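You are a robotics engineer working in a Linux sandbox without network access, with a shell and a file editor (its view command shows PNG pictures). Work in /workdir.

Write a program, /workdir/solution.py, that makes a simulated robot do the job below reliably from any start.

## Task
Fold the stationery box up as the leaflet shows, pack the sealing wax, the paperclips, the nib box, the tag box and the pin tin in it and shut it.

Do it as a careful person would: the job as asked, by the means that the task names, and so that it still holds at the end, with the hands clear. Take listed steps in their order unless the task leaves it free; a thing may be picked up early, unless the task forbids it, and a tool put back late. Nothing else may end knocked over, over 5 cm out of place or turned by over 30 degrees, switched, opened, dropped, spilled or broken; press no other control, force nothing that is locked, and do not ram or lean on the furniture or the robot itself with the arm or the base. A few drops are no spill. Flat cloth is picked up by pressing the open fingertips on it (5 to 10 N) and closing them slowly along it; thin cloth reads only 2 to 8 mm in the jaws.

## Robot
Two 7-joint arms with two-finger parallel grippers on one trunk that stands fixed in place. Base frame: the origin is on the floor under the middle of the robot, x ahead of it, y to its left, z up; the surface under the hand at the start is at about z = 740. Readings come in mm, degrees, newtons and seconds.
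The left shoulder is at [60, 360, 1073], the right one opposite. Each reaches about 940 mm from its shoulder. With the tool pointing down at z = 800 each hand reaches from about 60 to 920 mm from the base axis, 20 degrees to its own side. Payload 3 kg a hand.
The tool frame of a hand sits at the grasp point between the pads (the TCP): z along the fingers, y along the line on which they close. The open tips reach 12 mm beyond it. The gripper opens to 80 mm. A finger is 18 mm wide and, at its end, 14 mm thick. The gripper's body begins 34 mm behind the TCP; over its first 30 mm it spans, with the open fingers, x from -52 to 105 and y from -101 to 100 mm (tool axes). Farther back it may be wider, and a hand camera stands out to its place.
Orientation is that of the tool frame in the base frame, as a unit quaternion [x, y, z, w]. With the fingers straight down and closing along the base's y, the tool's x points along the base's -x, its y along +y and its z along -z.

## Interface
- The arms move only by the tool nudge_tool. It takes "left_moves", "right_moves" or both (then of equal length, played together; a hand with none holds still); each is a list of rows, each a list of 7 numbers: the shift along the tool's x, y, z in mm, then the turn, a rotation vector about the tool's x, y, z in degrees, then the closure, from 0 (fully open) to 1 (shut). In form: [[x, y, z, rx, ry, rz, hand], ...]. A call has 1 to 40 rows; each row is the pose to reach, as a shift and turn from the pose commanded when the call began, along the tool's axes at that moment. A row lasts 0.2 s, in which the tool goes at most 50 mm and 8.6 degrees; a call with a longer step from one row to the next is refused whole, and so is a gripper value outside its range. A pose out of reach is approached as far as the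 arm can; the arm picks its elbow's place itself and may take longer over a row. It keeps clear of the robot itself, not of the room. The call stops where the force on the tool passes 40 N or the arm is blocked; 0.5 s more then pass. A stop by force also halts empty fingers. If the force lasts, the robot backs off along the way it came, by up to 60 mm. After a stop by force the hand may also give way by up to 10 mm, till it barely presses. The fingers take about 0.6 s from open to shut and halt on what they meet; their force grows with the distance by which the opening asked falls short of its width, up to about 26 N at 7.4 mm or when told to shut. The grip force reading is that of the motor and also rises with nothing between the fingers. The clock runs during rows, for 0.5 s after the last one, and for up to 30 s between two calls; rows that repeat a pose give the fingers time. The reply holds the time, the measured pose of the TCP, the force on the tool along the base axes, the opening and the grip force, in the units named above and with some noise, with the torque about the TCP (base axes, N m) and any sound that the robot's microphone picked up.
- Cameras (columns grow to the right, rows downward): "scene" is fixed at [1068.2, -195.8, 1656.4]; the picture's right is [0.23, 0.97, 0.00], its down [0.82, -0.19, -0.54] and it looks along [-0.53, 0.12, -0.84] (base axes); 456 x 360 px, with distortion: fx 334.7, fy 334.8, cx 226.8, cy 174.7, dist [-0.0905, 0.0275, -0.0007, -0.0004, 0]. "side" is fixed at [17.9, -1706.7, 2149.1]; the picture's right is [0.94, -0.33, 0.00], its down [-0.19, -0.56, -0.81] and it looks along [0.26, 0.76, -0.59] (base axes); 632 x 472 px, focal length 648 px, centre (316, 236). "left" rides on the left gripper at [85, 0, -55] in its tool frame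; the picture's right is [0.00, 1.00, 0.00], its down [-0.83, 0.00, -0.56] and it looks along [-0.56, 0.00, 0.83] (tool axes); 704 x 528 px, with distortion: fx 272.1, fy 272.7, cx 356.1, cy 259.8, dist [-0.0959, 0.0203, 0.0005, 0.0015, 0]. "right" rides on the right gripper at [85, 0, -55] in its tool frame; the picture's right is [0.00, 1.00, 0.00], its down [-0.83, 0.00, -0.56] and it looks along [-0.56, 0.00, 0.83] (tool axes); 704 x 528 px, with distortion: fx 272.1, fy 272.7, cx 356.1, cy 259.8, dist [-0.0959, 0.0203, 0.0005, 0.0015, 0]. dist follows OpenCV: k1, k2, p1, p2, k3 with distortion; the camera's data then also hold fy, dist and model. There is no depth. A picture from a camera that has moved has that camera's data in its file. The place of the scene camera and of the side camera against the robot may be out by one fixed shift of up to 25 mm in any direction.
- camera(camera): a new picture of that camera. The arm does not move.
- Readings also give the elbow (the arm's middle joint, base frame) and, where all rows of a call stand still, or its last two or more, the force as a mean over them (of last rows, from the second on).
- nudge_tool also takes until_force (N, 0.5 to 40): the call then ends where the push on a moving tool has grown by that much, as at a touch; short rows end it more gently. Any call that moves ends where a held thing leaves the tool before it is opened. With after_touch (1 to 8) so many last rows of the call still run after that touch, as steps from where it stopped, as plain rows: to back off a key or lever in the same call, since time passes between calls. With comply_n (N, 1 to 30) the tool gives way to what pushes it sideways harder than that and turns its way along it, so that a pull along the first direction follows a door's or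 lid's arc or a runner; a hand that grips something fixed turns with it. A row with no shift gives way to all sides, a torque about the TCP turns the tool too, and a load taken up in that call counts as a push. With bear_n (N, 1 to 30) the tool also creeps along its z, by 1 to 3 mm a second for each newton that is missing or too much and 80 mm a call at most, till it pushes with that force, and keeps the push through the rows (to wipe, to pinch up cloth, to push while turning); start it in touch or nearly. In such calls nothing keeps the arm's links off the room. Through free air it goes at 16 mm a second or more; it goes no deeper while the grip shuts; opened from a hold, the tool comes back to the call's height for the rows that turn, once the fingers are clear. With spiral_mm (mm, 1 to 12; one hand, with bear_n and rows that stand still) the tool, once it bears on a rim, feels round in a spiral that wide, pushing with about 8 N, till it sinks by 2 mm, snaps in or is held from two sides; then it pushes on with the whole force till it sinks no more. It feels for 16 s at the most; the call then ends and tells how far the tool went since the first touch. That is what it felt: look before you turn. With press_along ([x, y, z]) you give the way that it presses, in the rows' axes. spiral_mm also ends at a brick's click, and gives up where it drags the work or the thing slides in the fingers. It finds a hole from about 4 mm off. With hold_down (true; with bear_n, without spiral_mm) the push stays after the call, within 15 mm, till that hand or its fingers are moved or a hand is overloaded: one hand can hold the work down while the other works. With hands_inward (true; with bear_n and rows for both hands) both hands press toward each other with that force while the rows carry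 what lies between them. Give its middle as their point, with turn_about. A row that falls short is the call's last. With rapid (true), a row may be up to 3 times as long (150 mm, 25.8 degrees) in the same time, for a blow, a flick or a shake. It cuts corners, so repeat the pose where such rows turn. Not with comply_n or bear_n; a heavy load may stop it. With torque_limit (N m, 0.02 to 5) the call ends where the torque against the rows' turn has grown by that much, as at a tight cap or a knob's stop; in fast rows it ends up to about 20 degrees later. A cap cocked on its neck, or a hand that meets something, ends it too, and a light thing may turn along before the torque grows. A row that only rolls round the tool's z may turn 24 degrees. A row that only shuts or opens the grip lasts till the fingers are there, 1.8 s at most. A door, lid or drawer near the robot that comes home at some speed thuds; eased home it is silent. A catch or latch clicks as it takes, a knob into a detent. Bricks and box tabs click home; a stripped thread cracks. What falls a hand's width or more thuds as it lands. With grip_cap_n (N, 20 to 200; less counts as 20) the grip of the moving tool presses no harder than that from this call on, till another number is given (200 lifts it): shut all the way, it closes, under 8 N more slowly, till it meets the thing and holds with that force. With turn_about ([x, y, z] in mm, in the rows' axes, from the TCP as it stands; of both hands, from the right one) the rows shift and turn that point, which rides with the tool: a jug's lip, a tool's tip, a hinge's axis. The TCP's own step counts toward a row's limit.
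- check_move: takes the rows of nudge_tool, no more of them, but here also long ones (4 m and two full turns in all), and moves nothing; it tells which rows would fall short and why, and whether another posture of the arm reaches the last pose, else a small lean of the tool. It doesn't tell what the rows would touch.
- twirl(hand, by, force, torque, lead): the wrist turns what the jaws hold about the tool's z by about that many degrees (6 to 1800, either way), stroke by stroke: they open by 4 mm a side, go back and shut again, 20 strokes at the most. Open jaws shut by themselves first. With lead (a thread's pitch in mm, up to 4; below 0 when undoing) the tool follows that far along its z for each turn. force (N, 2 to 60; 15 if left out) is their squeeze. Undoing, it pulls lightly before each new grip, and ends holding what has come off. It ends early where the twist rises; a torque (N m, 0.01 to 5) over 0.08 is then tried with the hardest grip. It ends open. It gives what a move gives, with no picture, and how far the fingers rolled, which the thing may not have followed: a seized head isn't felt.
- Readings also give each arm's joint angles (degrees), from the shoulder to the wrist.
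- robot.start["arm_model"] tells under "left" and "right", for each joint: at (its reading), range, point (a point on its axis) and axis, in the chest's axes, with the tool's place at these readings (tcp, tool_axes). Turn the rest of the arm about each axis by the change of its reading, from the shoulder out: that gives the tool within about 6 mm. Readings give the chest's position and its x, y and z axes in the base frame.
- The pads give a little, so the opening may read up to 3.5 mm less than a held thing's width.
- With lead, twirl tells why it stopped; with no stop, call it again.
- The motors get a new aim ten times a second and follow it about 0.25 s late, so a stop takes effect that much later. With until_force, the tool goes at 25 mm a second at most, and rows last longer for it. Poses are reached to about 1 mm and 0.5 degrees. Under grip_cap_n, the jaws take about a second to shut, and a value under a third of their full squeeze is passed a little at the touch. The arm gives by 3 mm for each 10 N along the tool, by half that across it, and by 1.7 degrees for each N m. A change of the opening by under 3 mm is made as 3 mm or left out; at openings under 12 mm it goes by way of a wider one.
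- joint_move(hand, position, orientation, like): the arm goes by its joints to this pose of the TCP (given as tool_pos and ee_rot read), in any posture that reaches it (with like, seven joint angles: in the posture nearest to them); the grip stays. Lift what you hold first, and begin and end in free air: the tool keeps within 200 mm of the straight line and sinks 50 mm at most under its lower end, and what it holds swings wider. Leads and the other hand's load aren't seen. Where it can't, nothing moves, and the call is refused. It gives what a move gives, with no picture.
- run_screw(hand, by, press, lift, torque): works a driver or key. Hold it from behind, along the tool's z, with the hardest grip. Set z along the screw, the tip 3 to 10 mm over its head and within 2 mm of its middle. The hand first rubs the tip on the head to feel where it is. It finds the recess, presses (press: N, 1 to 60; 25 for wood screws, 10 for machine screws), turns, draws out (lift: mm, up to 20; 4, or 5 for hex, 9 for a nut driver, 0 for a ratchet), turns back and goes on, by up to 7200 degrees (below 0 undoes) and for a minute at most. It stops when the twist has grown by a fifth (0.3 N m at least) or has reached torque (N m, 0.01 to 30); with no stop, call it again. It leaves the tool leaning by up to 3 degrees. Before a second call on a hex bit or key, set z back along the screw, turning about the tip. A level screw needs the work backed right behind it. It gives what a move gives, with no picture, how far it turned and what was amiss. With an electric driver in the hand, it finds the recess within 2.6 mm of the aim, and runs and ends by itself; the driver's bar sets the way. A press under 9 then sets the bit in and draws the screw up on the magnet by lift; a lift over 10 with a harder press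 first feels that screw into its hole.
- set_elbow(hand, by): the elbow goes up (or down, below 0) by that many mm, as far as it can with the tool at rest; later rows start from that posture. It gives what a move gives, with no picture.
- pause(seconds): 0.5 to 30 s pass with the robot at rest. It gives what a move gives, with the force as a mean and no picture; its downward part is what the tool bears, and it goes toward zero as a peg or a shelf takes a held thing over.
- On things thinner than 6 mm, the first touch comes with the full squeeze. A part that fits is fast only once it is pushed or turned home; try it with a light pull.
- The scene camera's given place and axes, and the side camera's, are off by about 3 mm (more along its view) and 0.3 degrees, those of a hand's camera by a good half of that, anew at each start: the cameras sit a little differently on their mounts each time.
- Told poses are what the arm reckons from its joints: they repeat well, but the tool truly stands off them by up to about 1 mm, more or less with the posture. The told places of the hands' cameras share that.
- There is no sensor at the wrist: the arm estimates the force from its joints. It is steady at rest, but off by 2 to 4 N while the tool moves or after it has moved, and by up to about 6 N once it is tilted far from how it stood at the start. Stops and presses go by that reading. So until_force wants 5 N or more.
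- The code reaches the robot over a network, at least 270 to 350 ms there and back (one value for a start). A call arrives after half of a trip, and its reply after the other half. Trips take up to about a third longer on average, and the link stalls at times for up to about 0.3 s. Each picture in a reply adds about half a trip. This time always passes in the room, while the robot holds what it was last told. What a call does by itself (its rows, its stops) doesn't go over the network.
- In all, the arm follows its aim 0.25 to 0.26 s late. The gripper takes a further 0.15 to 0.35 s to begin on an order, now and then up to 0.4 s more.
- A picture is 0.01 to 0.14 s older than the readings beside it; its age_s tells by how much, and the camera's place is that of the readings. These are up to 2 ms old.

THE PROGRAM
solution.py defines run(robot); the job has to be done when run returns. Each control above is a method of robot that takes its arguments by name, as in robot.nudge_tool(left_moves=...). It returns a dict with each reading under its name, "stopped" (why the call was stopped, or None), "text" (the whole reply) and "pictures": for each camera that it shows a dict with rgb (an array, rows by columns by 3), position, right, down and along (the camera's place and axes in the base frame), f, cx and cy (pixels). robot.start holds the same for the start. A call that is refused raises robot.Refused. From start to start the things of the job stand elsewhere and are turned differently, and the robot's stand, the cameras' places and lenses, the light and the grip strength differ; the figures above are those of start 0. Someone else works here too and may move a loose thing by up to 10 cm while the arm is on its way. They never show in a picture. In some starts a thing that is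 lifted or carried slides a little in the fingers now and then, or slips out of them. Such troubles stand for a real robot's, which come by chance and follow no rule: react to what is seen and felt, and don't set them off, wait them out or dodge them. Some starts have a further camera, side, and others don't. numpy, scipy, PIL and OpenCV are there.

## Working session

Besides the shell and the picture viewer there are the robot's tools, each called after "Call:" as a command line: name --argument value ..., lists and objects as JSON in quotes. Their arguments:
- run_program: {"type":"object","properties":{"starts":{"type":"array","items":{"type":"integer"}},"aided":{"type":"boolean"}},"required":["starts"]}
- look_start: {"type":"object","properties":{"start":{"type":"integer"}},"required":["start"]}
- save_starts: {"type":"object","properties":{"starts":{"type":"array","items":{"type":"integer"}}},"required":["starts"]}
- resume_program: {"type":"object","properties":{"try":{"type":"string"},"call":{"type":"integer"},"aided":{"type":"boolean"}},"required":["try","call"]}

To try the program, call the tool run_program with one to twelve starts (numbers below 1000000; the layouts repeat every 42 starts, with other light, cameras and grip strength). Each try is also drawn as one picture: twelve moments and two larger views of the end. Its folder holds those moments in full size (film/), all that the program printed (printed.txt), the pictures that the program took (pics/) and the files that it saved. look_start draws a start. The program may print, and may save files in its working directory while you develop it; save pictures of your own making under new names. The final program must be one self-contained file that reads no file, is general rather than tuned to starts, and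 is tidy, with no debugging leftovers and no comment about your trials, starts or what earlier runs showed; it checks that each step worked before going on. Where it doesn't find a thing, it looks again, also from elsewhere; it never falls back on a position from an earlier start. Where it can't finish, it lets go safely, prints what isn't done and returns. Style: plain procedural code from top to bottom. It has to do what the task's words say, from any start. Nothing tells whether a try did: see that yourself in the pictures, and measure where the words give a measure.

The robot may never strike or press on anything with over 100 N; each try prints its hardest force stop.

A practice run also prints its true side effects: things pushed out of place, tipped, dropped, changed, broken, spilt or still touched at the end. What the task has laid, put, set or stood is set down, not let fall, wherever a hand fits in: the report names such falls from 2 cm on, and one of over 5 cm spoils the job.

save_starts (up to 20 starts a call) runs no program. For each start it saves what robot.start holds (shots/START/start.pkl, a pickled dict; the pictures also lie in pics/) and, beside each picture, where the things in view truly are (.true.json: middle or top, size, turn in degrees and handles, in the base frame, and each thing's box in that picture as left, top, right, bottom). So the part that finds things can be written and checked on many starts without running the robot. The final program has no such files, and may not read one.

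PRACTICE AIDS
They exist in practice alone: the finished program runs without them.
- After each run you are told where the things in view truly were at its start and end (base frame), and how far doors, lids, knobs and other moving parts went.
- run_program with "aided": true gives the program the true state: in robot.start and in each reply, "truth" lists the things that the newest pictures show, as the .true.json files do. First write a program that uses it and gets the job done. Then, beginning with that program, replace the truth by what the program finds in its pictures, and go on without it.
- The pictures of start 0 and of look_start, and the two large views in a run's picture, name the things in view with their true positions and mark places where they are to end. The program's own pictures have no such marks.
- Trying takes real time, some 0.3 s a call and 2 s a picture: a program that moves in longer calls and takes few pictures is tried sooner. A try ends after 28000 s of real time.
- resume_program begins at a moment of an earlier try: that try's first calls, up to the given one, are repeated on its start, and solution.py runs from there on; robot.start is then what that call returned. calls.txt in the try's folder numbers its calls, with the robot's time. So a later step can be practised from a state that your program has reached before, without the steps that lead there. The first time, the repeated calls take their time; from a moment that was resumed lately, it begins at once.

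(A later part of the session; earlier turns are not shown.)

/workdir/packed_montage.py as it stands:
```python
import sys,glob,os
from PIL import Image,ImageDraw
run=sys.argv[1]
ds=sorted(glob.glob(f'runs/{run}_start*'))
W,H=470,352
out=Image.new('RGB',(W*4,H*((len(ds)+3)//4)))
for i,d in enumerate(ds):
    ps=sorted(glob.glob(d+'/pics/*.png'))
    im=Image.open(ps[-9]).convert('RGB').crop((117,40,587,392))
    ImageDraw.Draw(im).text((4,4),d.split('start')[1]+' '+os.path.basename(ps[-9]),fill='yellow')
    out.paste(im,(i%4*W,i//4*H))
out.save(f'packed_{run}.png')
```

Call:
run_program --starts '[421,424,428,431,435,438,442,445,449,452,456,460]'

```text
start 421: the program ran to its end; ended at 1329 s after 565 calls; force stops 0; side effects: none; picture: runs/117_start421/film.png
truly, at the start (base frame, mm): stationery box middle [680.0, 249.0, 741.0], turned 123.0 degrees; sealing wax middle [653.0, -181.0, 749.0], turned -36.0 degrees; stationery box inside top [679.0, 248.0, 743.0], turned 123.0 degrees; paperclips middle [540.0, -266.0, 750.0], turned 150.0 degrees; nib box middle [599.0, 535.0, 749.0], turned -177.0 degrees; tag box middle [812.0, 535.0, 749.0], turned -45.0 degrees; pin tin middle [738.0, -335.0, 750.0], turned 60.0 degrees; stationery box left lid wing middle [565.0, 42.0, 741.0], turned to 0.0 degrees (shut 90.0, open 0.0); stationery box left back ear middle [658.0, 91.0, 741.0], turned to 0.0 degrees (shut 90.0, open 0.0); stationery box lid flap middle [427.0, 84.0, 741.0], turned to -0.0 degrees (shut 90.0, open 0.0); stationery box lid middle [507.0, 137.0, 741.0], turned to -0.0 degrees (shut 90.0, open 0.0); stationery box left side middle [746.0, 148.0, 741.0], turned to 0.0 degrees (shut 90.0, open 0.0); stationery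 box back wall middle [592.0, 191.0, 741.0], turned to -0.0 degrees (shut 90.0, open 0.0)
truly, at the end (base frame, mm): stationery box middle [610.0, 70.0, 741.0], turned -180.0 degrees; sealing wax middle [573.0, 66.0, 752.0], turned 0.0 degrees; stationery box inside top [610.0, 69.0, 743.0], turned -180.0 degrees; paperclips middle [575.0, 110.0, 753.0], turned -180.0 degrees; nib box middle [573.0, 23.0, 752.0], turned -179.0 degrees; tag box middle [658.0, 60.0, 752.0], turned 0.0 degrees; pin tin middle [653.0, 109.0, 753.0], turned 100.0 degrees; stationery box wall top middle [609.0, 149.0, 790.0], turned to 80.7 degrees (shut 90.0, open 0.0); stationery box right front ear middle [542.0, 148.0, 766.0], turned to 89.6 degrees (shut 90.0, open 0.0); stationery box front wall middle [609.0, 152.0, 766.0], turned to 89.5 degrees (shut 90.0, open 0.0); stationery box lid flap middle [610.0, 140.0, 769.0], turned to 86.9 degrees (shut 90.0, open 0.0); stationery box inner wall middle [609.0, 145.0, 767.0], turned to 98.4 degrees (shut 90.0, open 0.0); stationery box lid middle [610.0, 63.0, 789.0], turned to 92.8 degrees (shut 90.0, open 0.0); stationery box right lid wing middle [519.0, 66.0, 771.0], turned to 92.1 degrees (shut 90.0, open 0.0); stationery box left front ear middle [677.0, 149.0, 766.0], turned to 89.6 degrees (shut 90.0, open 0.0); stationery box right side middle [513.0, 70.0, 766.0], turned to 90.0 degrees (shut 90.0, open 0.0)
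truly, parts that move: stationery box left lid wing turns from 90 (shut) to 0 (open) degrees: 0 at the start, 0 to 161.1 on the way, 94.9 at the end; stationery box left back ear turns from 90 (shut) to 0 (open) degrees: 0 at the start, -32.8 to 147.4 on the way, 87.7 at the end; stationery box lid flap turns from 90 (shut) to 0 (open) degrees: -0 at the start, -0 to 134.1 on the way, 86.9 at the end; stationery box lid turns from 90 (shut) to 0 (open) degrees: -0 at the start, -0.5 to 92.8 on the way, 92.8 at the end; stationery box left side turns from 90 (shut) to 0 (open) degrees: 0 at the start, 0 to 147.9 on the way, 88.8 at the end; stationery box back wall turns from 90 (shut) to 0 (open) degrees: -0 at the start, -0.1 to 90.5 on the way, 87.4 at the end; stationery box right back ear turns from 90 (shut) to 0 (open) degrees: 0 at the start, -31.8 to 152.3 on the way, 90.4 at the end; stationery box right lid wing turns from 90 (shut) to 0 (open) degrees: 0 at the start, 0 to 156.5 on the way, 92.1 at the end
The box is folded, packed and shut.

start 424: the program ran to its end; ended at 1251 s after 537 calls; force stops 0; side effects: none; picture: runs/117_start424/film.png
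truly, at the start (base frame, mm): stationery box middle [555.0, -100.0, 741.0], turned -10.0 degrees; sealing wax middle [614.0, -404.0, 749.0], turned 78.0 degrees; stationery box inside top [555.0, -98.0, 743.0], turned -10.0 degrees; paperclips middle [508.0, -334.0, 750.0], turned -104.0 degrees; nib box middle [540.0, 356.0, 749.0], turned -110.0 degrees; tag box middle [705.0, 324.0, 749.0], turned 107.0 degrees; pin tin middle [679.0, -314.0, 750.0], turned 120.0 degrees; stationery box inner wall middle [527.0, -258.0, 741.0], turned to 0.0 degrees (shut 90.0, open 0.0); stationery box right front ear middle [655.0, -227.0, 741.0], turned to -0.0 degrees (shut 90.0, open 0.0); stationery box wall top middle [532.0, -231.0, 741.0], turned to -0.0 degrees (shut 90.0, open 0.0); stationery box front wall middle [537.0, -204.0, 741.0], turned to -0.0 degrees (shut 90.0, open 0.0); stationery box lid middle [591.0, 103.0, 741.0], turned to 0.0 degrees (shut 90.0, open 0.0); stationery box lid flap middle [608.0, 198.0, 741.0], turned to 0.0 degrees (shut 90.0, open 0.0); stationery box back wall middle [574.0, 4.0, 741.0], turned to -0.0 degrees (shut 90.0, open 0.0); stationery box left lid wing middle [483.0, 125.0, 741.0], turned to 0.0 degrees (shut 90.0, open 0.0); stationery box right lid wing middle [701.0, 87.0, 741.0], turned to 0.0 degrees (shut 90.0, open 0.0)
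truly, at the end (base frame, mm): stationery box middle [579.0, -72.0, 741.0], turned -1.0 degrees; sealing wax middle [540.0, -73.0, 752.0], turned -1.0 degrees; stationery box inside top [579.0, -71.0, 743.0], turned -1.0 degrees; paperclips middle [545.0, -28.0, 753.0], turned -1.0 degrees; nib box middle [542.0, -115.0, 752.0], turned 178.0 degrees; tag box middle [628.0, -84.0, 752.0], turned 179.0 degrees; pin tin middle [623.0, -33.0, 753.0], turned 170.0 degrees; stationery box wall top middle [578.0, -151.0, 790.0], turned to 79.9 degrees (shut 90.0, open 0.0); stationery box front wall middle [578.0, -154.0, 766.0], turned to 89.5 degrees (shut 90.0, open 0.0); stationery box left front ear middle [511.0, -150.0, 766.0], turned to 89.6 degrees (shut 90.0, open 0.0); stationery box lid flap middle [578.0, -143.0, 769.0], turned to 86.8 degrees (shut 90.0, open 0.0); stationery box inner wall middle [578.0, -147.0, 767.0], turned to 99.1 degrees (shut 90.0, open 0.0); stationery box right front ear middle [645.0, -152.0, 766.0], turned to 89.6 degrees (shut 90.0, open 0.0); stationery box lid middle [579.0, -65.0, 789.0], turned to 92.8 degrees (shut 90.0, open 0.0); stationery box left lid wing middle [489.0, -67.0, 771.0], turned to 93.8 degrees (shut 90.0, open 0.0); stationery box left side middle [483.0, -71.0, 766.0], turned to 90.0 degrees (shut 90.0, open 0.0)
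truly, parts that move: stationery box inner wall turns from 90 (shut) to 0 (open) degrees: 0 at the start, 0 to 111 on the way, 99.1 at the end; stationery box right front ear turns from 90 (shut) to 0 (open) degrees: -0 at the start, -30.8 to 146.9 on the way, 89.6 at the end; stationery box wall top turns from 90 (shut) to 0 (open) degrees: -0 at the start, -0.1 to 98.1 on the way, 79.9 at the end; stationery box front wall turns from 90 (shut) to 0 (open) degrees: -0 at the start, -0 to 90.6 on the way, 89.5 at the end; stationery box lid turns from 90 (shut) to 0 (open) degrees: 0 at the start, -0.5 to 92.8 on the way, 92.8 at the end; stationery box lid flap turns from 90 (shut) to 0 (open) degrees: 0 at the start, 0 to 135 on the way, 86.8 at the end; stationery box back wall turns from 90 (shut) to 0 (open) degrees: -0 at the start, -0 to 90.6 on the way, 87.4 at the end; stationery box left lid wing turns from 90 (shut) to 0 (open) degrees: 0 at the start, 0 to 159.4 on the way, 93.8 at the end
A step broke off: stopped in row 6 (right hand): the held thing left the tool; the commanded pose is now the measured one.
The box is folded, packed and shut.

start 428: the program ran to its end; ended at 1296 s after 565 calls; force stops 0; side effects: none; picture: runs/117_start428/film.png
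truly, at the start (base frame, mm): stationery box middle [644.0, 79.0, 741.0], turned 4.0 degrees; sealing wax middle [705.0, -262.0, 749.0], turned -74.0 degrees; stationery box inside top [644.0, 81.0, 743.0], turned 4.0 degrees; paperclips middle [606.0, -188.0, 750.0], turned -55.0 degrees; nib box middle [560.0, 553.0, 749.0], turned -146.0 degrees; tag box middle [607.0, 480.0, 749.0], turned 13.0 degrees; pin tin middle [484.0, -167.0, 750.0], turned 159.0 degrees; stationery box left back ear middle [517.0, 176.0, 741.0], turned to 0.0 degrees (shut 90.0, open 0.0); stationery box left lid wing middle [520.0, 281.0, 741.0], turned to 0.0 degrees (shut 90.0, open 0.0); stationery box inner wall middle [655.0, -80.0, 741.0], turned to 0.0 degrees (shut 90.0, open 0.0); stationery box wall top middle [653.0, -54.0, 741.0], turned to -0.0 degrees (shut 90.0, open 0.0); stationery box front wall middle [651.0, -26.0, 741.0], turned to -0.0 degrees (shut 90.0, open 0.0); stationery box left front ear middle [531.0, -36.0, 741.0], turned to -0.0 degrees (shut 90.0, open 0.0); stationery box left side middle [524.0, 71.0, 741.0], turned to 0.0 degrees (shut 90.0, open 0.0); stationery box lid middle [630.0, 285.0, 741.0], turned to 0.0 degrees (shut 90.0, open 0.0); stationery box back wall middle [637.0, 185.0, 741.0], turned to -0.0 degrees (shut 90.0, open 0.0)
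truly, at the end (base frame, mm): stationery box middle [584.0, -70.0, 741.0], turned -1.0 degrees; stationery box inside top [584.0, -68.0, 743.0], turned -1.0 degrees; paperclips middle [550.0, -24.0, 753.0], turned -1.0 degrees; nib box middle [547.0, -112.0, 752.0], turned 179.0 degrees; tag box middle [632.0, -79.0, 752.0], turned -1.0 degrees; pin tin middle [626.0, -29.0, 753.0], turned -161.0 degrees; stationery box wall top middle [583.0, -149.0, 790.0], turned to 80.0 degrees (shut 90.0, open 0.0); stationery box left front ear middle [516.0, -148.0, 766.0], turned to 89.6 degrees (shut 90.0, open 0.0); stationery box front wall middle [583.0, -152.0, 766.0], turned to 89.5 degrees (shut 90.0, open 0.0); stationery box inner wall middle [583.0, -145.0, 767.0], turned to 99.0 degrees (shut 90.0, open 0.0); stationery box lid flap middle [583.0, -141.0, 763.0], turned to 87.1 degrees (shut 90.0, open 0.0); stationery box right front ear middle [651.0, -149.0, 766.0], turned to 89.6 degrees (shut 90.0, open 0.0); stationery box lid middle [584.0, -65.0, 786.0], turned to 93.0 degrees (shut 90.0, open 0.0); stationery box left lid wing middle [493.0, -66.0, 768.0], turned to 93.4 degrees (shut 90.0, open 0.0); stationery box left side middle [488.0, -69.0, 766.0], turned to 89.8 degrees (shut 90.0, open 0.0); stationery box right lid wing middle [675.0, -68.0, 768.0], turned to 94.6 degrees (shut 90.0, open 0.0)
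truly, parts that move: stationery box left back ear turns from 90 (shut) to 0 (open) degrees: 0 at the start, -29.3 to 151.7 on the way, 90 at the end; stationery box left lid wing turns from 90 (shut) to 0 (open) degrees: 0 at the start, 0 to 159.2 on the way, 93.4 at the end; stationery box inner wall turns from 90 (shut) to 0 (open) degrees: 0 at the start, -0.5 to 110.4 on the way, 99 at the end; stationery box wall top turns from 90 (shut) to 0 (open) degrees: -0 at the start, -0.1 to 97.5 on the way, 80 at the end; stationery box front wall turns from 90 (shut) to 0 (open) degrees: -0 at the start, -0 to 90.5 on the way, 89.5 at the end; stationery box left front ear turns from 90 (shut) to 0 (open) degrees: -0 at the start, -26.5 to 147.1 on the way, 89.6 at the end; stationery box left side turns from 90 (shut) to 0 (open) degrees: 0 at the start, 0 to 147 on the way, 89.8 at the end; stationery box lid turns from 90 (shut) to 0 (open) degrees: 0 at the start, -0.5 to 93 on the way, 93 at the end
A step broke off: stopped in row 8 (right hand): the held thing left the tool; the commanded pose is now the measured one.
A step broke off: stopped in row 4 (right hand): the held thing left the tool; the commanded pose is now the measured one.
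The box is folded, packed and shut.

start 431: the program ran to its end; ended at 1098 s after 468 calls; force stops 0; side effects: none; picture: runs/117_start431/film.png
truly, at the start (base frame, mm): stationery box middle [593.0, 110.0, 741.0], turned -176.0 degrees; sealing wax middle [515.0, -329.0, 749.0], turned -157.0 degrees; stationery box inside top [593.0, 108.0, 743.0], turned -176.0 degrees; paperclips middle [788.0, -395.0, 750.0], turned 52.0 degrees; nib box middle [614.0, 436.0, 749.0], turned 82.0 degrees; tag box middle [709.0, 383.0, 749.0], turned 21.0 degrees; pin tin middle [635.0, -430.0, 750.0], turned 154.0 degrees; stationery box right front ear middle [466.0, 209.0, 741.0], turned to -0.0 degrees (shut 90.0, open 0.0); stationery box inner wall middle [583.0, 270.0, 741.0], turned to 0.0 degrees (shut 90.0, open 0.0); stationery box wall top middle [584.0, 243.0, 741.0], turned to -0.0 degrees (shut 90.0, open 0.0); stationery box front wall middle [586.0, 215.0, 741.0], turned to -0.0 degrees (shut 90.0, open 0.0); stationery box right side middle [473.0, 102.0, 741.0], turned to 0.0 degrees (shut 90.0, open 0.0); stationery box left front ear middle [706.0, 225.0, 741.0], turned to -0.0 degrees (shut 90.0, open 0.0); stationery box right lid wing middle [496.0, -106.0, 741.0], turned to 0.0 degrees (shut 90.0, open 0.0); stationery box left side middle [713.0, 118.0, 741.0], turned to 0.0 degrees (shut 90.0, open 0.0); stationery box right back ear middle [479.0, -3.0, 741.0], turned to 0.0 degrees (shut 90.0, open 0.0)
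truly, at the end (base frame, mm): stationery box middle [582.0, 69.0, 741.0], turned -179.0 degrees; sealing wax middle [544.0, 65.0, 752.0], turned -179.0 degrees; stationery box inside top [582.0, 67.0, 743.0], turned -179.0 degrees; paperclips middle [547.0, 110.0, 753.0], turned -180.0 degrees; nib box middle [546.0, 22.0, 752.0], turned 1.0 degrees; tag box middle [629.0, 58.0, 752.0], turned 1.0 degrees; pin tin middle [625.0, 106.0, 753.0], turned -155.0 degrees; stationery box wall top middle [580.0, 147.0, 790.0], turned to 79.8 degrees (shut 90.0, open 0.0); stationery box lid flap middle [580.0, 139.0, 773.0], turned to 88.0 degrees (shut 90.0, open 0.0); stationery box right front ear middle [513.0, 146.0, 766.0], turned to 89.6 degrees (shut 90.0, open 0.0); stationery box front wall middle [580.0, 150.0, 766.0], turned to 89.5 degrees (shut 90.0, open 0.0); stationery box inner wall middle [580.0, 143.0, 767.0], turned to 99.2 degrees (shut 90.0, open 0.0); stationery box left front ear middle [648.0, 148.0, 766.0], turned to 89.6 degrees (shut 90.0, open 0.0); stationery box lid middle [582.0, 61.0, 791.0], turned to 91.5 degrees (shut 90.0, open 0.0); stationery box right lid wing middle [490.0, 63.0, 773.0], turned to 92.4 degrees (shut 90.0, open 0.0); stationery box right side middle [485.0, 67.0, 766.0], turned to 89.9 degrees (shut 90.0, open 0.0)
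truly, parts that move: stationery box right front ear turns from 90 (shut) to 0 (open) degrees: -0 at the start, -25.3 to 144.7 on the way, 89.6 at the end; stationery box inner wall turns from 90 (shut) to 0 (open) degrees: 0 at the start, 0 to 111.8 on the way, 99.2 at the end; stationery box wall top turns from 90 (shut) to 0 (open) degrees: -0 at the start, -0.1 to 97.4 on the way, 79.8 at the end; stationery box front wall turns from 90 (shut) to 0 (open) degrees: -0 at the start, -0 to 90.5 on the way, 89.5 at the end; stationery box right side turns from 90 (shut) to 0 (open) degrees: 0 at the start, 0 to 147.2 on the way, 89.9 at the end; stationery box left front ear turns from 90 (shut) to 0 (open) degrees: -0 at the start, -33.6 to 150.1 on the way, 89.6 at the end; stationery box right lid wing turns from 90 (shut) to 0 (open) degrees: 0 at the start, 0 to 157.1 on the way, 92.4 at the end; stationery box left side turns from 90 (shut) to 0 (open) degrees: 0 at the start, 0 to 148.1 on the way, 88.8 at the end
The box is folded, packed and shut.

start 435: the program ran to its end; ended at 1260 s after 527 calls; force stops 0; side effects: none; picture: runs/117_start435/film.png
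truly, at the start (base frame, mm): stationery box middle [580.0, -118.0, 741.0], turned -29.0 degrees; sealing wax middle [554.0, -419.0, 749.0], turned -172.0 degrees; stationery box inside top [581.0, -116.0, 743.0], turned -29.0 degrees; paperclips middle [705.0, -311.0, 750.0], turned -71.0 degrees; nib box middle [637.0, 256.0, 749.0], turned -5.0 degrees; tag box middle [747.0, 338.0, 749.0], turned -128.0 degrees; pin tin middle [446.0, -322.0, 750.0], turned -169.0 degrees; stationery box inner wall middle [503.0, -258.0, 741.0], turned to 0.0 degrees (shut 90.0, open 0.0); stationery box left lid wing middle [584.0, 119.0, 741.0], turned to 0.0 degrees (shut 90.0, open 0.0); stationery box wall top middle [516.0, -234.0, 741.0], turned to -0.0 degrees (shut 90.0, open 0.0); stationery box lid middle [680.0, 63.0, 741.0], turned to 0.0 degrees (shut 90.0, open 0.0); stationery box front wall middle [529.0, -210.0, 741.0], turned to -0.0 degrees (shut 90.0, open 0.0); stationery box right front ear middle [634.0, -270.0, 741.0], turned to -0.0 degrees (shut 90.0, open 0.0); stationery box lid flap middle [726.0, 147.0, 741.0], turned to 0.0 degrees (shut 90.0, open 0.0); stationery box left back ear middle [525.0, 33.0, 741.0], turned to 0.0 degrees (shut 90.0, open 0.0); stationery box back wall middle [631.0, -25.0, 741.0], turned to -0.0 degrees (shut 90.0, open 0.0)
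truly, at the end (base frame, mm): stationery box middle [575.0, -71.0, 741.0], turned -5.0 degrees; sealing wax middle [538.0, -69.0, 752.0], turned 174.0 degrees; stationery box inside top [575.0, -70.0, 743.0], turned -5.0 degrees; paperclips middle [545.0, -23.0, 753.0], turned -6.0 degrees; nib box middle [535.0, -112.0, 752.0], turned -6.0 degrees; tag box middle [621.0, -85.0, 752.0], turned -6.0 degrees; pin tin middle [621.0, -35.0, 753.0], turned -127.0 degrees; stationery box wall top middle [567.0, -150.0, 790.0], turned to 80.0 degrees (shut 90.0, open 0.0); stationery box front wall middle [567.0, -153.0, 766.0], turned to 89.5 degrees (shut 90.0, open 0.0); stationery box inner wall middle [568.0, -146.0, 767.0], turned to 99.0 degrees (shut 90.0, open 0.0); stationery box left front ear middle [501.0, -143.0, 766.0], turned to 89.6 degrees (shut 90.0, open 0.0); stationery box lid flap middle [568.0, -142.0, 763.0], turned to 87.4 degrees (shut 90.0, open 0.0); stationery box right front ear middle [635.0, -156.0, 766.0], turned to 89.6 degrees (shut 90.0, open 0.0); stationery box lid middle [575.0, -66.0, 786.0], turned to 92.8 degrees (shut 90.0, open 0.0); stationery box left lid wing middle [485.0, -60.0, 768.0], turned to 94.6 degrees (shut 90.0, open 0.0); stationery box left side middle [479.0, -62.0, 766.0], turned to 90.0 degrees (shut 90.0, open 0.0)
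truly, parts that move: stationery box inner wall turns from 90 (shut) to 0 (open) degrees: 0 at the start, 0 to 113.3 on the way, 99 at the end; stationery box left lid wing turns from 90 (shut) to 0 (open) degrees: 0 at the start, 0 to 160.8 on the way, 94.6 at the end; stationery box wall top turns from 90 (shut) to 0 (open) degrees: -0 at the start, -0.1 to 98.5 on the way, 80 at the end; stationery box lid turns from 90 (shut) to 0 (open) degrees: 0 at the start, -0.5 to 92.8 on the way, 92.8 at the end; stationery box front wall turns from 90 (shut) to 0 (open) degrees: -0 at the start, -0 to 90.6 on the way, 89.5 at the end; stationery box right front ear turns from 90 (shut) to 0 (open) degrees: -0 at the start, -41.1 to 149.6 on the way, 89.6 at the end; stationery box lid flap turns from 90 (shut) to 0 (open) degrees: 0 at the start, 0 to 132.6 on the way, 87.4 at the end; stationery box left back ear turns from 90 (shut) to 0 (open) degrees: 0 at the start, -30.7 to 150.8 on the way, 89.9 at the end
A step broke off: stopped in row 5 (right hand): the held thing left the tool; the commanded pose is now the measured one.
The box is folded, packed and shut.

start 438: the program ran to its end; ended at 1137 s after 474 calls; force stops 0; side effects: none; picture: runs/117_start438/film.png
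truly, at the start (base frame, mm): stationery box middle [619.0, 37.0, 741.0], turned 3.0 degrees; sealing wax middle [617.0, -224.0, 749.0], turned -154.0 degrees; stationery box inside top [619.0, 39.0, 743.0], turned 3.0 degrees; paperclips middle [648.0, -340.0, 750.0], turned -80.0 degrees; nib box middle [524.0, 446.0, 749.0], turned 13.0 degrees; tag box middle [734.0, 450.0, 749.0], turned -102.0 degrees; pin tin middle [735.0, -327.0, 750.0], turned 68.0 degrees; stationery box lid middle [607.0, 243.0, 741.0], turned to 0.0 degrees (shut 90.0, open 0.0); stationery box lid flap middle [601.0, 339.0, 741.0], turned to 0.0 degrees (shut 90.0, open 0.0); stationery box right lid wing middle [717.0, 253.0, 741.0], turned to 0.0 degrees (shut 90.0, open 0.0); stationery box left lid wing middle [496.0, 240.0, 741.0], turned to 0.0 degrees (shut 90.0, open 0.0); stationery box back wall middle [613.0, 143.0, 741.0], turned to -0.0 degrees (shut 90.0, open 0.0); stationery box inner wall middle [629.0, -123.0, 741.0], turned to 0.0 degrees (shut 90.0, open 0.0); stationery box right back ear middle [733.0, 149.0, 741.0], turned to 0.0 degrees (shut 90.0, open 0.0); stationery box wall top middle [627.0, -96.0, 741.0], turned to -0.0 degrees (shut 90.0, open 0.0); stationery box front wall middle [625.0, -68.0, 741.0], turned to -0.0 degrees (shut 90.0, open 0.0)
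truly, at the end (base frame, mm): stationery box middle [574.0, -71.0, 741.0], turned -1.0 degrees; sealing wax middle [535.0, -71.0, 752.0], turned 178.0 degrees; stationery box inside top [574.0, -70.0, 743.0], turned -1.0 degrees; nib box middle [536.0, -112.0, 752.0], turned -1.0 degrees; stationery box wall top middle [572.0, -150.0, 790.0], turned to 79.9 degrees (shut 90.0, open 0.0); stationery box lid flap middle [572.0, -141.0, 773.0], turned to 88.0 degrees (shut 90.0, open 0.0); stationery box front wall middle [572.0, -153.0, 766.0], turned to 89.5 degrees (shut 90.0, open 0.0); stationery box inner wall middle [572.0, -146.0, 767.0], turned to 99.1 degrees (shut 90.0, open 0.0); stationery box left front ear middle [505.0, -148.0, 766.0], turned to 89.6 degrees (shut 90.0, open 0.0); stationery box right front ear middle [640.0, -151.0, 766.0], turned to 89.6 degrees (shut 90.0, open 0.0); stationery box lid middle [574.0, -64.0, 791.0], turned to 91.4 degrees (shut 90.0, open 0.0); stationery box left lid wing middle [483.0, -66.0, 773.0], turned to 93.9 degrees (shut 90.0, open 0.0); stationery box left side middle [477.0, -70.0, 766.0], turned to 90.0 degrees (shut 90.0, open 0.0); stationery box right lid wing middle [665.0, -69.0, 773.0], turned to 93.5 degrees (shut 90.0, open 0.0); stationery box right side middle [670.0, -73.0, 766.0], turned to 89.4 degrees (shut 90.0, open 0.0); stationery box back wall middle [575.0, 11.0, 766.0], turned to 87.3 degrees (shut 90.0, open 0.0)
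truly, parts that move: stationery box lid turns from 90 (shut) to 0 (open) degrees: 0 at the start, -0.5 to 92 on the way, 91.4 at the end; stationery box lid flap turns from 90 (shut) to 0 (open) degrees: 0 at the start, 0 to 136.8 on the way, 88 at the end; stationery box right lid wing turns from 90 (shut) to 0 (open) degrees: 0 at the start, 0 to 159.2 on the way, 93.5 at the end; stationery box left lid wing turns from 90 (shut) to 0 (open) degrees: 0 at the start, 0 to 159.5 on the way, 93.9 at the end; stationery box back wall turns from 90 (shut) to 0 (open) degrees: -0 at the start, -0.1 to 90.5 on the way, 87.3 at the end; stationery box inner wall turns from 90 (shut) to 0 (open) degrees: 0 at the start, 0 to 111.1 on the way, 99.1 at the end; stationery box right back ear turns from 90 (shut) to 0 (open) degrees: 0 at the start, -40.6 to 148.9 on the way, 88.5 at the end; stationery box wall top turns from 90 (shut) to 0 (open) degrees: -0 at the start, -0.1 to 97.3 on the way, 79.9 at the end
The box is folded, packed and shut.

start 442: the program ran to its end; ended at 1396 s after 611 calls; force stops 1, the hardest at 40 N; side effects: none; picture: runs/117_start442/film.png
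truly, at the start (base frame, mm): stationery box middle [700.0, -35.0, 741.0], turned -12.0 degrees; sealing wax middle [564.0, -255.0, 749.0], turned 148.0 degrees; stationery box inside top [700.0, -33.0, 743.0], turned -12.0 degrees; paperclips middle [721.0, -416.0, 750.0], turned -105.0 degrees; nib box middle [564.0, 213.0, 749.0], turned -131.0 degrees; tag box middle [637.0, 330.0, 749.0], turned -32.0 degrees; pin tin middle [539.0, -340.0, 750.0], turned -161.0 degrees; stationery box left front ear middle [559.0, -114.0, 741.0], turned to -0.0 degrees (shut 90.0, open 0.0); stationery box inner wall middle [666.0, -191.0, 741.0], turned to 0.0 degrees (shut 90.0, open 0.0); stationery box wall top middle [672.0, -165.0, 741.0], turned to -0.0 degrees (shut 90.0, open 0.0); stationery box left lid wing middle [636.0, 193.0, 741.0], turned to 0.0 degrees (shut 90.0, open 0.0); stationery box front wall middle [678.0, -138.0, 741.0], turned to -0.0 degrees (shut 90.0, open 0.0); stationery box left back ear middle [604.0, 93.0, 741.0], turned to 0.0 degrees (shut 90.0, open 0.0); stationery box left side middle [582.0, -9.0, 741.0], turned to 0.0 degrees (shut 90.0, open 0.0); stationery box lid middle [743.0, 167.0, 741.0], turned to 0.0 degrees (shut 90.0, open 0.0); stationery box back wall middle [722.0, 69.0, 741.0], turned to -0.0 degrees (shut 90.0, open 0.0)
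truly, at the end (base frame, mm): stationery box middle [632.0, -74.0, 741.0], turned -7.0 degrees; sealing wax middle [594.0, -69.0, 752.0], turned 173.0 degrees; stationery box inside top [633.0, -72.0, 743.0], turned -7.0 degrees; paperclips middle [604.0, -25.0, 753.0], turned -6.0 degrees; nib box middle [591.0, -113.0, 752.0], turned 173.0 degrees; tag box middle [679.0, -89.0, 752.0], turned -7.0 degrees; pin tin middle [679.0, -38.0, 753.0], turned -119.0 degrees; stationery box wall top middle [623.0, -152.0, 790.0], turned to 80.3 degrees (shut 90.0, open 0.0); stationery box left front ear middle [557.0, -144.0, 765.0], turned to 89.6 degrees (shut 90.0, open 0.0); stationery box front wall middle [623.0, -155.0, 766.0], turned to 89.5 degrees (shut 90.0, open 0.0); stationery box inner wall middle [624.0, -148.0, 767.0], turned to 98.7 degrees (shut 90.0, open 0.0); stationery box lid flap middle [624.0, -143.0, 763.0], turned to 84.9 degrees (shut 90.0, open 0.0); stationery box lid middle [633.0, -67.0, 786.0], turned to 94.9 degrees (shut 90.0, open 0.0); stationery box right front ear middle [690.0, -159.0, 765.0], turned to 89.6 degrees (shut 90.0, open 0.0); stationery box left side middle [537.0, -63.0, 766.0], turned to 91.5 degrees (shut 90.0, open 0.0); stationery box left lid wing middle [543.0, -58.0, 768.0], turned to 92.9 degrees (shut 90.0, open 0.0)
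truly, parts that move: stationery box left front ear turns from 90 (shut) to 0 (open) degrees: -0 at the start, -26.9 to 147.2 on the way, 89.6 at the end; stationery box inner wall turns from 90 (shut) to 0 (open) degrees: 0 at the start, 0 to 110.7 on the way, 98.7 at the end; stationery box wall top turns from 90 (shut) to 0 (open) degrees: -0 at the start, -0.1 to 98.4 on the way, 80.3 at the end; stationery box left lid wing turns from 90 (shut) to 0 (open) degrees: 0 at the start, 0 to 158.7 on the way, 92.9 at the end; stationery box front wall turns from 90 (shut) to 0 (open) degrees: -0 at the start, -0 to 90.5 on the way, 89.5 at the end; stationery box left back ear turns from 90 (shut) to 0 (open) degrees: 0 at the start, -31.7 to 152.3 on the way, 89.8 at the end; stationery box left side turns from 90 (shut) to 0 (open) degrees: 0 at the start, 0 to 147.5 on the way, 91.5 at the end; stationery box lid turns from 90 (shut) to 0 (open) degrees: 0 at the start, -0.5 to 94.9 on the way, 94.9 at the end
A step broke off: stopped in row 9 (right hand): the force on the tool passed its limit at 40 N (the readings are from after the stop); the commanded pose is now the measured one.
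The box is folded, packed and shut.

start 445: the program ran to its end; ended at 1427 s after 621 calls; force stops 0; side effects: none; picture: runs/117_start445/film.png
truly, at the start (base frame, mm): stationery box middle [541.0, 148.0, 741.0], turned 5.0 degrees; sealing wax middle [625.0, -132.0, 749.0], turned -56.0 degrees; stationery box inside top [541.0, 150.0, 743.0], turned 5.0 degrees; paperclips middle [703.0, -286.0, 750.0], turned -117.0 degrees; nib box middle [446.0, 524.0, 749.0], turned 113.0 degrees; tag box middle [540.0, 549.0, 749.0], turned -67.0 degrees; pin tin middle [515.0, -235.0, 750.0], turned -106.0 degrees; stationery box back wall middle [532.0, 254.0, 741.0], turned to -0.0 degrees (shut 90.0, open 0.0); stationery box left back ear middle [412.0, 243.0, 741.0], turned to 0.0 degrees (shut 90.0, open 0.0); stationery box inner wall middle [555.0, -11.0, 741.0], turned to 0.0 degrees (shut 90.0, open 0.0); stationery box left lid wing middle [413.0, 347.0, 741.0], turned to 0.0 degrees (shut 90.0, open 0.0); stationery box lid middle [523.0, 354.0, 741.0], turned to 0.0 degrees (shut 90.0, open 0.0); stationery box wall top middle [553.0, 16.0, 741.0], turned to -0.0 degrees (shut 90.0, open 0.0); stationery box left side middle [421.0, 138.0, 741.0], turned to 0.0 degrees (shut 90.0, open 0.0); stationery box front wall middle [550.0, 43.0, 741.0], turned to -0.0 degrees (shut 90.0, open 0.0); stationery box lid flap middle [515.0, 449.0, 741.0], turned to 0.0 degrees (shut 90.0, open 0.0)
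truly, at the end (base frame, mm): stationery box middle [581.0, -70.0, 741.0], turned 0.0 degrees; sealing wax middle [543.0, -71.0, 752.0], turned -180.0 degrees; stationery box inside top [581.0, -68.0, 743.0], turned 0.0 degrees; paperclips middle [548.0, -25.0, 753.0], turned 0.0 degrees; nib box middle [545.0, -114.0, 752.0], turned 1.0 degrees; tag box middle [628.0, -80.0, 752.0], turned 0.0 degrees; pin tin middle [624.0, -29.0, 753.0], turned -56.0 degrees; stationery box wall top middle [581.0, -149.0, 790.0], turned to 80.0 degrees (shut 90.0, open 0.0); stationery box lid flap middle [581.0, -140.0, 773.0], turned to 87.9 degrees (shut 90.0, open 0.0); stationery box left front ear middle [514.0, -149.0, 766.0], turned to 89.6 degrees (shut 90.0, open 0.0); stationery box front wall middle [582.0, -152.0, 766.0], turned to 89.5 degrees (shut 90.0, open 0.0); stationery box inner wall middle [581.0, -145.0, 767.0], turned to 99.0 degrees (shut 90.0, open 0.0); stationery box lid middle [581.0, -63.0, 791.0], turned to 91.6 degrees (shut 90.0, open 0.0); stationery box right front ear middle [649.0, -148.0, 766.0], turned to 89.6 degrees (shut 90.0, open 0.0); stationery box left lid wing middle [490.0, -67.0, 773.0], turned to 93.0 degrees (shut 90.0, open 0.0); stationery box left side middle [485.0, -71.0, 766.0], turned to 89.9 degrees (shut 90.0, open 0.0)
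truly, parts that move: stationery box back wall turns from 90 (shut) to 0 (open) degrees: -0 at the start, -0.1 to 90.5 on the way, 87.3 at the end; stationery box left back ear turns from 90 (shut) to 0 (open) degrees: 0 at the start, -29 to 151.2 on the way, 89.7 at the end; stationery box inner wall turns from 90 (shut) to 0 (open) degrees: 0 at the start, 0 to 113 on the way, 99 at the end; stationery box left lid wing turns from 90 (shut) to 0 (open) degrees: 0 at the start, 0 to 158.2 on the way, 93 at the end; stationery box lid turns from 90 (shut) to 0 (open) degrees: 0 at the start, -0.5 to 92 on the way, 91.6 at the end; stationery box wall top turns from 90 (shut) to 0 (open) degrees: -0 at the start, -0.1 to 98.6 on the way, 80 at the end; stationery box left side turns from 90 (shut) to 0 (open) degrees: 0 at the start, 0 to 147 on the way, 89.9 at the end; stationery box front wall turns from 90 (shut) to 0 (open) degrees: -0 at the start, -0 to 90.6 on the way, 89.5 at the end
The box is folded, packed and shut.

start 449: the program ran to its end; ended at 1277 s after 540 calls; force stops 0; side effects: none; picture: runs/117_start449/film.png
truly, at the start (base frame, mm): stationery box middle [607.0, -90.0, 741.0], turned -9.0 degrees; sealing wax middle [749.0, -362.0, 749.0], turned 68.0 degrees; stationery box inside top [607.0, -88.0, 743.0], turned -9.0 degrees; paperclips middle [524.0, -328.0, 750.0], turned 24.0 degrees; nib box middle [508.0, 362.0, 749.0], turned 179.0 degrees; tag box middle [502.0, 266.0, 749.0], turned 155.0 degrees; pin tin middle [504.0, -442.0, 750.0], turned -170.0 degrees; stationery box lid middle [641.0, 114.0, 741.0], turned to 0.0 degrees (shut 90.0, open 0.0); stationery box lid flap middle [656.0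, 209.0, 741.0], turned to 0.0 degrees (shut 90.0, open 0.0); stationery box right lid wing middle [750.0, 99.0, 741.0], turned to 0.0 degrees (shut 90.0, open 0.0); stationery box back wall middle [624.0, 15.0, 741.0], turned to -0.0 degrees (shut 90.0, open 0.0); stationery box left lid wing middle [532.0, 135.0, 741.0], turned to 0.0 degrees (shut 90.0, open 0.0); stationery box right back ear middle [743.0, -6.0, 741.0], turned to 0.0 degrees (shut 90.0, open 0.0); stationery box inner wall middle [580.0, -247.0, 741.0], turned to 0.0 degrees (shut 90.0, open 0.0); stationery box left back ear middle [505.0, 34.0, 741.0], turned to 0.0 degrees (shut 90.0, open 0.0); stationery box wall top middle [585.0, -221.0, 741.0], turned to -0.0 degrees (shut 90.0, open 0.0)
truly, at the end (base frame, mm): stationery box middle [591.0, -72.0, 741.0], turned -4.0 degrees; sealing wax middle [553.0, -70.0, 752.0], turned -4.0 degrees; stationery box inside top [591.0, -70.0, 743.0], turned -4.0 degrees; paperclips middle [559.0, -25.0, 753.0], turned -4.0 degrees; nib box middle [552.0, -110.0, 752.0], turned 176.0 degrees; tag box middle [637.0, -83.0, 752.0], turned 176.0 degrees; pin tin middle [635.0, -33.0, 753.0], turned -133.0 degrees; stationery box wall top middle [586.0, -151.0, 790.0], turned to 80.1 degrees (shut 90.0, open 0.0); stationery box lid flap middle [586.0, -142.0, 773.0], turned to 88.0 degrees (shut 90.0, open 0.0); stationery box left front ear middle [519.0, -146.0, 766.0], turned to 89.6 degrees (shut 90.0, open 0.0); stationery box front wall middle [586.0, -154.0, 766.0], turned to 89.5 degrees (shut 90.0, open 0.0); stationery box inner wall middle [586.0, -147.0, 767.0], turned to 98.9 degrees (shut 90.0, open 0.0); stationery box lid middle [591.0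, -65.0, 791.0], turned to 91.5 degrees (shut 90.0, open 0.0); stationery box right front ear middle [653.0, -155.0, 766.0], turned to 89.6 degrees (shut 90.0, open 0.0); stationery box left lid wing middle [500.0, -63.0, 773.0], turned to 93.3 degrees (shut 90.0, open 0.0); stationery box left side middle [494.0, -66.0, 766.0], turned to 89.9 degrees (shut 90.0, open 0.0)
truly, parts that move: stationery box lid turns from 90 (shut) to 0 (open) degrees: 0 at the start, -0.5 to 92 on the way, 91.5 at the end; stationery box lid flap turns from 90 (shut) to 0 (open) degrees: 0 at the start, 0 to 136 on the way, 88 at the end; stationery box right lid wing turns from 90 (shut) to 0 (open) degrees: 0 at the start, 0 to 156.5 on the way, 92.2 at the end; stationery box back wall turns from 90 (shut) to 0 (open) degrees: -0 at the start, -0.1 to 90.5 on the way, 87.3 at the end; stationery box left lid wing turns from 90 (shut) to 0 (open) degrees: 0 at the start, 0 to 158.6 on the way, 93.3 at the end; stationery box right back ear turns from 90 (shut) to 0 (open) degrees: 0 at the start, -41.1 to 146.9 on the way, 87.6 at the end; stationery box inner wall turns from 90 (shut) to 0 (open) degrees: 0 at the start, 0 to 110.9 on the way, 98.9 at the end; stationery box left back ear turns from 90 (shut) to 0 (open) degrees: 0 at the start, -27.9 to 151.1 on the way, 89.9 at the end
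A step broke off: the paperclips has moved.
A step broke off: stopped in row 10 (right hand): the held thing left the tool; the commanded pose is now the measured one.
The box is folded, packed and shut.

start 452: the program ran to its end; ended at 1235 s after 540 calls; force stops 0; side effects: none; picture: runs/117_start452/film.png
truly, at the start (base frame, mm): stationery box middle [593.0, -21.0, 741.0], turned -16.0 degrees; sealing wax middle [520.0, -308.0, 749.0], turned -33.0 degrees; stationery box inside top [594.0, -19.0, 743.0], turned -16.0 degrees; paperclips middle [687.0, -290.0, 750.0], turned 142.0 degrees; nib box middle [743.0, 420.0, 749.0], turned -63.0 degrees; tag box middle [535.0, 356.0, 749.0], turned -18.0 degrees; pin tin middle [591.0, -417.0, 750.0], turned 0.0 degrees; stationery box lid middle [651.0, 178.0, 741.0], turned to 0.0 degrees (shut 90.0, open 0.0); stationery box lid flap middle [677.0, 270.0, 741.0], turned to 0.0 degrees (shut 90.0, open 0.0); stationery box right lid wing middle [758.0, 150.0, 741.0], turned to 0.0 degrees (shut 90.0, open 0.0); stationery box back wall middle [623.0, 81.0, 741.0], turned to -0.0 degrees (shut 90.0, open 0.0); stationery box left lid wing middle [545.0, 211.0, 741.0], turned to 0.0 degrees (shut 90.0, open 0.0); stationery box right back ear middle [738.0, 47.0, 741.0], turned to 0.0 degrees (shut 90.0, open 0.0); stationery box left back ear middle [507.0, 114.0, 741.0], turned to 0.0 degrees (shut 90.0, open 0.0); stationery box inner wall middle [549.0, -174.0, 741.0], turned to 0.0 degrees (shut 90.0, open 0.0); stationery box wall top middle [556.0, -148.0, 741.0], turned to -0.0 degrees (shut 90.0, open 0.0)
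truly, at the end (base frame, mm): stationery box middle [577.0, -74.0, 741.0], turned -3.0 degrees; sealing wax middle [539.0, -72.0, 752.0], turned -3.0 degrees; stationery box inside top [577.0, -72.0, 743.0], turned -3.0 degrees; paperclips middle [546.0, -26.0, 753.0], turned 177.0 degrees; pin tin middle [623.0, -33.0, 753.0], turned 37.0 degrees; stationery box wall top middle [573.0, -152.0, 790.0], turned to 80.0 degrees (shut 90.0, open 0.0); stationery box front wall middle [573.0, -156.0, 766.0], turned to 89.5 degrees (shut 90.0, open 0.0); stationery box inner wall middle [573.0, -148.0, 767.0], turned to 99.1 degrees (shut 90.0, open 0.0); stationery box left front ear middle [506.0, -148.0, 766.0], turned to 89.6 degrees (shut 90.0, open 0.0); stationery box lid flap middle [574.0, -145.0, 763.0], turned to 87.3 degrees (shut 90.0, open 0.0); stationery box right front ear middle [641.0, -156.0, 766.0], turned to 89.6 degrees (shut 90.0, open 0.0); stationery box lid middle [578.0, -69.0, 786.0], turned to 92.8 degrees (shut 90.0, open 0.0); stationery box left lid wing middle [487.0, -66.0, 768.0], turned to 93.1 degrees (shut 90.0, open 0.0); stationery box left side middle [481.0, -69.0, 766.0], turned to 89.9 degrees (shut 90.0, open 0.0); stationery box right lid wing middle [668.0, -76.0, 768.0], turned to 94.1 degrees (shut 90.0, open 0.0); stationery box right side middle [674.0, -79.0, 766.0], turned to 89.5 degrees (shut 90.0, open 0.0)
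truly, parts that move: stationery box lid turns from 90 (shut) to 0 (open) degrees: 0 at the start, -0.5 to 92.8 on the way, 92.8 at the end; stationery box lid flap turns from 90 (shut) to 0 (open) degrees: 0 at the start, 0 to 137.5 on the way, 87.3 at the end; stationery box right lid wing turns from 90 (shut) to 0 (open) degrees: 0 at the start, 0 to 160 on the way, 94.1 at the end; stationery box back wall turns from 90 (shut) to 0 (open) degrees: -0 at the start, -0 to 90.5 on the way, 89.6 at the end; stationery box left lid wing turns from 90 (shut) to 0 (open) degrees: 0 at the start, 0 to 158.4 on the way, 93.1 at the end; stationery box right back ear turns from 90 (shut) to 0 (open) degrees: 0 at the start, -39.3 to 148.7 on the way, 88.5 at the end; stationery box left back ear turns from 90 (shut) to 0 (open) degrees: 0 at the start, -30.7 to 151.9 on the way, 90 at the end; stationery box inner wall turns from 90 (shut) to 0 (open) degrees: 0 at the start, 0 to 112.3 on the way, 99.1 at the end
A step broke off: the paperclips has moved.
The box is folded, packed and shut.

start 456: the program ran to its end; ended at 1296 s after 553 calls; force stops 0; side effects: none; picture: runs/117_start456/film.png
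truly, at the start (base frame, mm): stationery box middle [628.0, 87.0, 741.0], turned 17.0 degrees; sealing wax middle [809.0, -276.0, 749.0], turned 35.0 degrees; stationery box inside top [627.0, 88.0, 743.0], turned 17.0 degrees; paperclips middle [656.0, -273.0, 750.0], turned -35.0 degrees; nib box middle [689.0, 454.0, 749.0], turned 179.0 degrees; tag box middle [619.0, 567.0, 749.0], turned -111.0 degrees; pin tin middle [654.0, -164.0, 750.0], turned -153.0 degrees; stationery box left lid wing middle [461.0, 254.0, 741.0], turned to 0.0 degrees (shut 90.0, open 0.0); stationery box left back ear middle [482.0, 152.0, 741.0], turned to 0.0 degrees (shut 90.0, open 0.0); stationery box lid middle [567.0, 284.0, 741.0], turned to -0.0 degrees (shut 90.0, open 0.0); stationery box back wall middle [597.0, 188.0, 741.0], turned to -0.0 degrees (shut 90.0, open 0.0); stationery box lid flap middle [539.0, 376.0, 741.0], turned to 0.0 degrees (shut 90.0, open 0.0); stationery box inner wall middle [675.0, -66.0, 741.0], turned to -0.0 degrees (shut 90.0, open 0.0); stationery box left side middle [512.0, 51.0, 741.0], turned to 0.0 degrees (shut 90.0, open 0.0); stationery box wall top middle [667.0, -41.0, 741.0], turned to -0.0 degrees (shut 90.0, open 0.0); stationery box right lid wing middle [672.0, 319.0, 741.0], turned to 0.0 degrees (shut 90.0, open 0.0)
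truly, at the end (base frame, mm): stationery box middle [631.0, -74.0, 741.0], turned 0.0 degrees; sealing wax middle [592.0, -74.0, 752.0], turned 0.0 degrees; stationery box inside top [631.0, -72.0, 743.0], turned 0.0 degrees; paperclips middle [596.0, -29.0, 753.0], turned 0.0 degrees; nib box middle [594.0, -116.0, 752.0], turned -180.0 degrees; tag box middle [679.0, -82.0, 752.0], turned 1.0 degrees; pin tin middle [673.0, -31.0, 753.0], turned -102.0 degrees; stationery box wall top middle [631.0, -152.0, 790.0], turned to 80.1 degrees (shut 90.0, open 0.0); stationery box left front ear middle [564.0, -152.0, 766.0], turned to 89.6 degrees (shut 90.0, open 0.0); stationery box lid flap middle [631.0, -144.0, 773.0], turned to 88.0 degrees (shut 90.0, open 0.0); stationery box front wall middle [631.0, -155.0, 766.0], turned to 89.5 degrees (shut 90.0, open 0.0); stationery box inner wall middle [631.0, -148.0, 767.0], turned to 98.9 degrees (shut 90.0, open 0.0); stationery box left lid wing middle [540.0, -70.0, 773.0], turned to 93.6 degrees (shut 90.0, open 0.0); stationery box lid middle [631.0, -66.0, 791.0], turned to 91.5 degrees (shut 90.0, open 0.0); stationery box left side middle [534.0, -74.0, 766.0], turned to 89.9 degrees (shut 90.0, open 0.0); stationery box right front ear middle [699.0, -152.0, 766.0], turned to 89.6 degrees (shut 90.0, open 0.0)
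truly, parts that move: stationery box left lid wing turns from 90 (shut) to 0 (open) degrees: 0 at the start, 0 to 158.9 on the way, 93.6 at the end; stationery box left back ear turns from 90 (shut) to 0 (open) degrees: 0 at the start, -30.8 to 150.1 on the way, 89.3 at the end; stationery box lid turns from 90 (shut) to 0 (open) degrees: -0 at the start, -0.5 to 92 on the way, 91.5 at the end; stationery box back wall turns from 90 (shut) to 0 (open) degrees: -0 at the start, -0 to 90.5 on the way, 87.3 at the end; stationery box lid flap turns from 90 (shut) to 0 (open) degrees: 0 at the start, 0 to 135.7 on the way, 88 at the end; stationery box inner wall turns from 90 (shut) to 0 (open) degrees: -0 at the start, -0 to 110.6 on the way, 98.9 at the end; stationery box left side turns from 90 (shut) to 0 (open) degrees: 0 at the start, 0 to 147.4 on the way, 89.9 at the end; stationery box wall top turns from 90 (shut) to 0 (open) degrees: -0 at the start, -0.1 to 97.6 on the way, 80.1 at the end
A step broke off: stopped in row 10 (right hand): the held thing left the tool; the commanded pose is now the measured one.
The box is folded, packed and shut.

start 460: the program ran to its end; ended at 1364 s after 589 calls; force stops 1, the hardest at 51 N; side effects: none; picture: runs/117_start460/film.png
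truly, at the start (base frame, mm): stationery box middle [678.0, -5.0, 741.0], turned 33.0 degrees; sealing wax middle [658.0, -252.0, 749.0], turned 104.0 degrees; stationery box inside top [677.0, -4.0, 743.0], turned 33.0 degrees; paperclips middle [755.0, -266.0, 750.0], turned 157.0 degrees; nib box middle [626.0, 412.0, 749.0], turned -143.0 degrees; tag box middle [717.0, 535.0, 749.0], turned -70.0 degrees; pin tin middle [898.0, -131.0, 750.0], turned -55.0 degrees; stationery box left front ear middle [636.0, -161.0, 741.0], turned to -0.0 degrees (shut 90.0, open 0.0); stationery box lid middle [564.0, 167.0, 741.0], turned to -0.0 degrees (shut 90.0, open 0.0); stationery box lid flap middle [511.0, 247.0, 741.0], turned to 0.0 degrees (shut 90.0, open 0.0); stationery box right lid wing middle [655.0, 230.0, 741.0], turned to 0.0 degrees (shut 90.0, open 0.0); stationery box left lid wing middle [470.0, 109.0, 741.0], turned to 0.0 degrees (shut 90.0, open 0.0); stationery box back wall middle [619.0, 83.0, 741.0], turned to -0.0 degrees (shut 90.0, open 0.0); stationery box inner wall middle [766.0, -139.0, 741.0], turned to -0.0 degrees (shut 90.0, open 0.0); stationery box wall top middle [751.0, -116.0, 741.0], turned to -0.0 degrees (shut 90.0, open 0.0); stationery box left side middle [577.0, -72.0, 741.0], turned to 0.0 degrees (shut 90.0, open 0.0)
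truly, at the end (base frame, mm): stationery box middle [637.0, -76.0, 741.0], turned 5.0 degrees; sealing wax middle [600.0, -80.0, 752.0], turned 4.0 degrees; stationery box inside top [637.0, -74.0, 743.0], turned 5.0 degrees; paperclips middle [599.0, -32.0, 753.0], turned -175.0 degrees; nib box middle [603.0, -120.0, 752.0], turned -173.0 degrees; tag box middle [685.0, -80.0, 752.0], turned 5.0 degrees; pin tin middle [676.0, -29.0, 753.0], turned -10.0 degrees; stationery box wall top middle [643.0, -154.0, 790.0], turned to 80.0 degrees (shut 90.0, open 0.0); stationery box left front ear middle [576.0, -160.0, 766.0], turned to 89.6 degrees (shut 90.0, open 0.0); stationery box front wall middle [644.0, -158.0, 766.0], turned to 89.5 degrees (shut 90.0, open 0.0); stationery box inner wall middle [643.0, -151.0, 767.0], turned to 99.0 degrees (shut 90.0, open 0.0); stationery box lid flap middle [643.0, -147.0, 763.0], turned to 87.0 degrees (shut 90.0, open 0.0); stationery box left side middle [541.0, -84.0, 766.0], turned to 89.7 degrees (shut 90.0, open 0.0); stationery box left lid wing middle [546.0, -80.0, 768.0], turned to 94.1 degrees (shut 90.0, open 0.0); stationery box lid middle [637.0, -71.0, 786.0], turned to 93.1 degrees (shut 90.0, open 0.0); stationery box right front ear middle [711.0, -149.0, 766.0], turned to 89.6 degrees (shut 90.0, open 0.0)
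truly, parts that move: stationery box left front ear turns from 90 (shut) to 0 (open) degrees: -0 at the start, -26.1 to 150.2 on the way, 89.6 at the end; stationery box lid turns from 90 (shut) to 0 (open) degrees: -0 at the start, -0.5 to 93.1 on the way, 93.1 at the end; stationery box lid flap turns from 90 (shut) to 0 (open) degrees: 0 at the start, 0 to 137.3 on the way, 87 at the end; stationery box right lid wing turns from 90 (shut) to 0 (open) degrees: 0 at the start, 0 to 160.6 on the way, 94.4 at the end; stationery box left lid wing turns from 90 (shut) to 0 (open) degrees: 0 at the start, 0 to 160 on the way, 94.1 at the end; stationery box back wall turns from 90 (shut) to 0 (open) degrees: -0 at the start, -0.9 to 90.6 on the way, 89.4 at the end; stationery box inner wall turns from 90 (shut) to 0 (open) degrees: -0 at the start, -0 to 108.8 on the way, 99 at the end; stationery box wall top turns from 90 (shut) to 0 (open) degrees: -0 at the start, -0.1 to 98.2 on the way, 80 at the end
A step broke off: stopped in row 11 (right hand): the force on the tool passed its limit at 51 N (the readings are from after the stop); the commanded pose is now the measured one.
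The box is folded, packed and shut.
```

```bash
cd /workdir && cp -r src src_117 && cp solution.py solution_117.py && python packed_montage.py 117; ls runs/117_start442 runs/117_start442/pics | head -20; grep -n -i "force" runs/117_start442/calls.txt | grep -v until_force | head; grep -n -i "force" runs/117_start460/calls.txt | grep -v until_force| head; head -5 runs/117_start442/calls.txt
```

```text
runs/117_start442:
calls.txt
film
film.png
pics
printed.txt
solution.py

runs/117_start442/pics:
000_left.json
000_left.png
000_right.json
000_right.png
000_scene.json
000_scene.png
000_side.json
000_side.png
003_left.json
003_left.png
004_right.json
1 0.9 s nudge_tool
2 3.3 s nudge_tool
3 3.6 s camera
4 4.1 s camera
5 8.3 s nudge_tool
```

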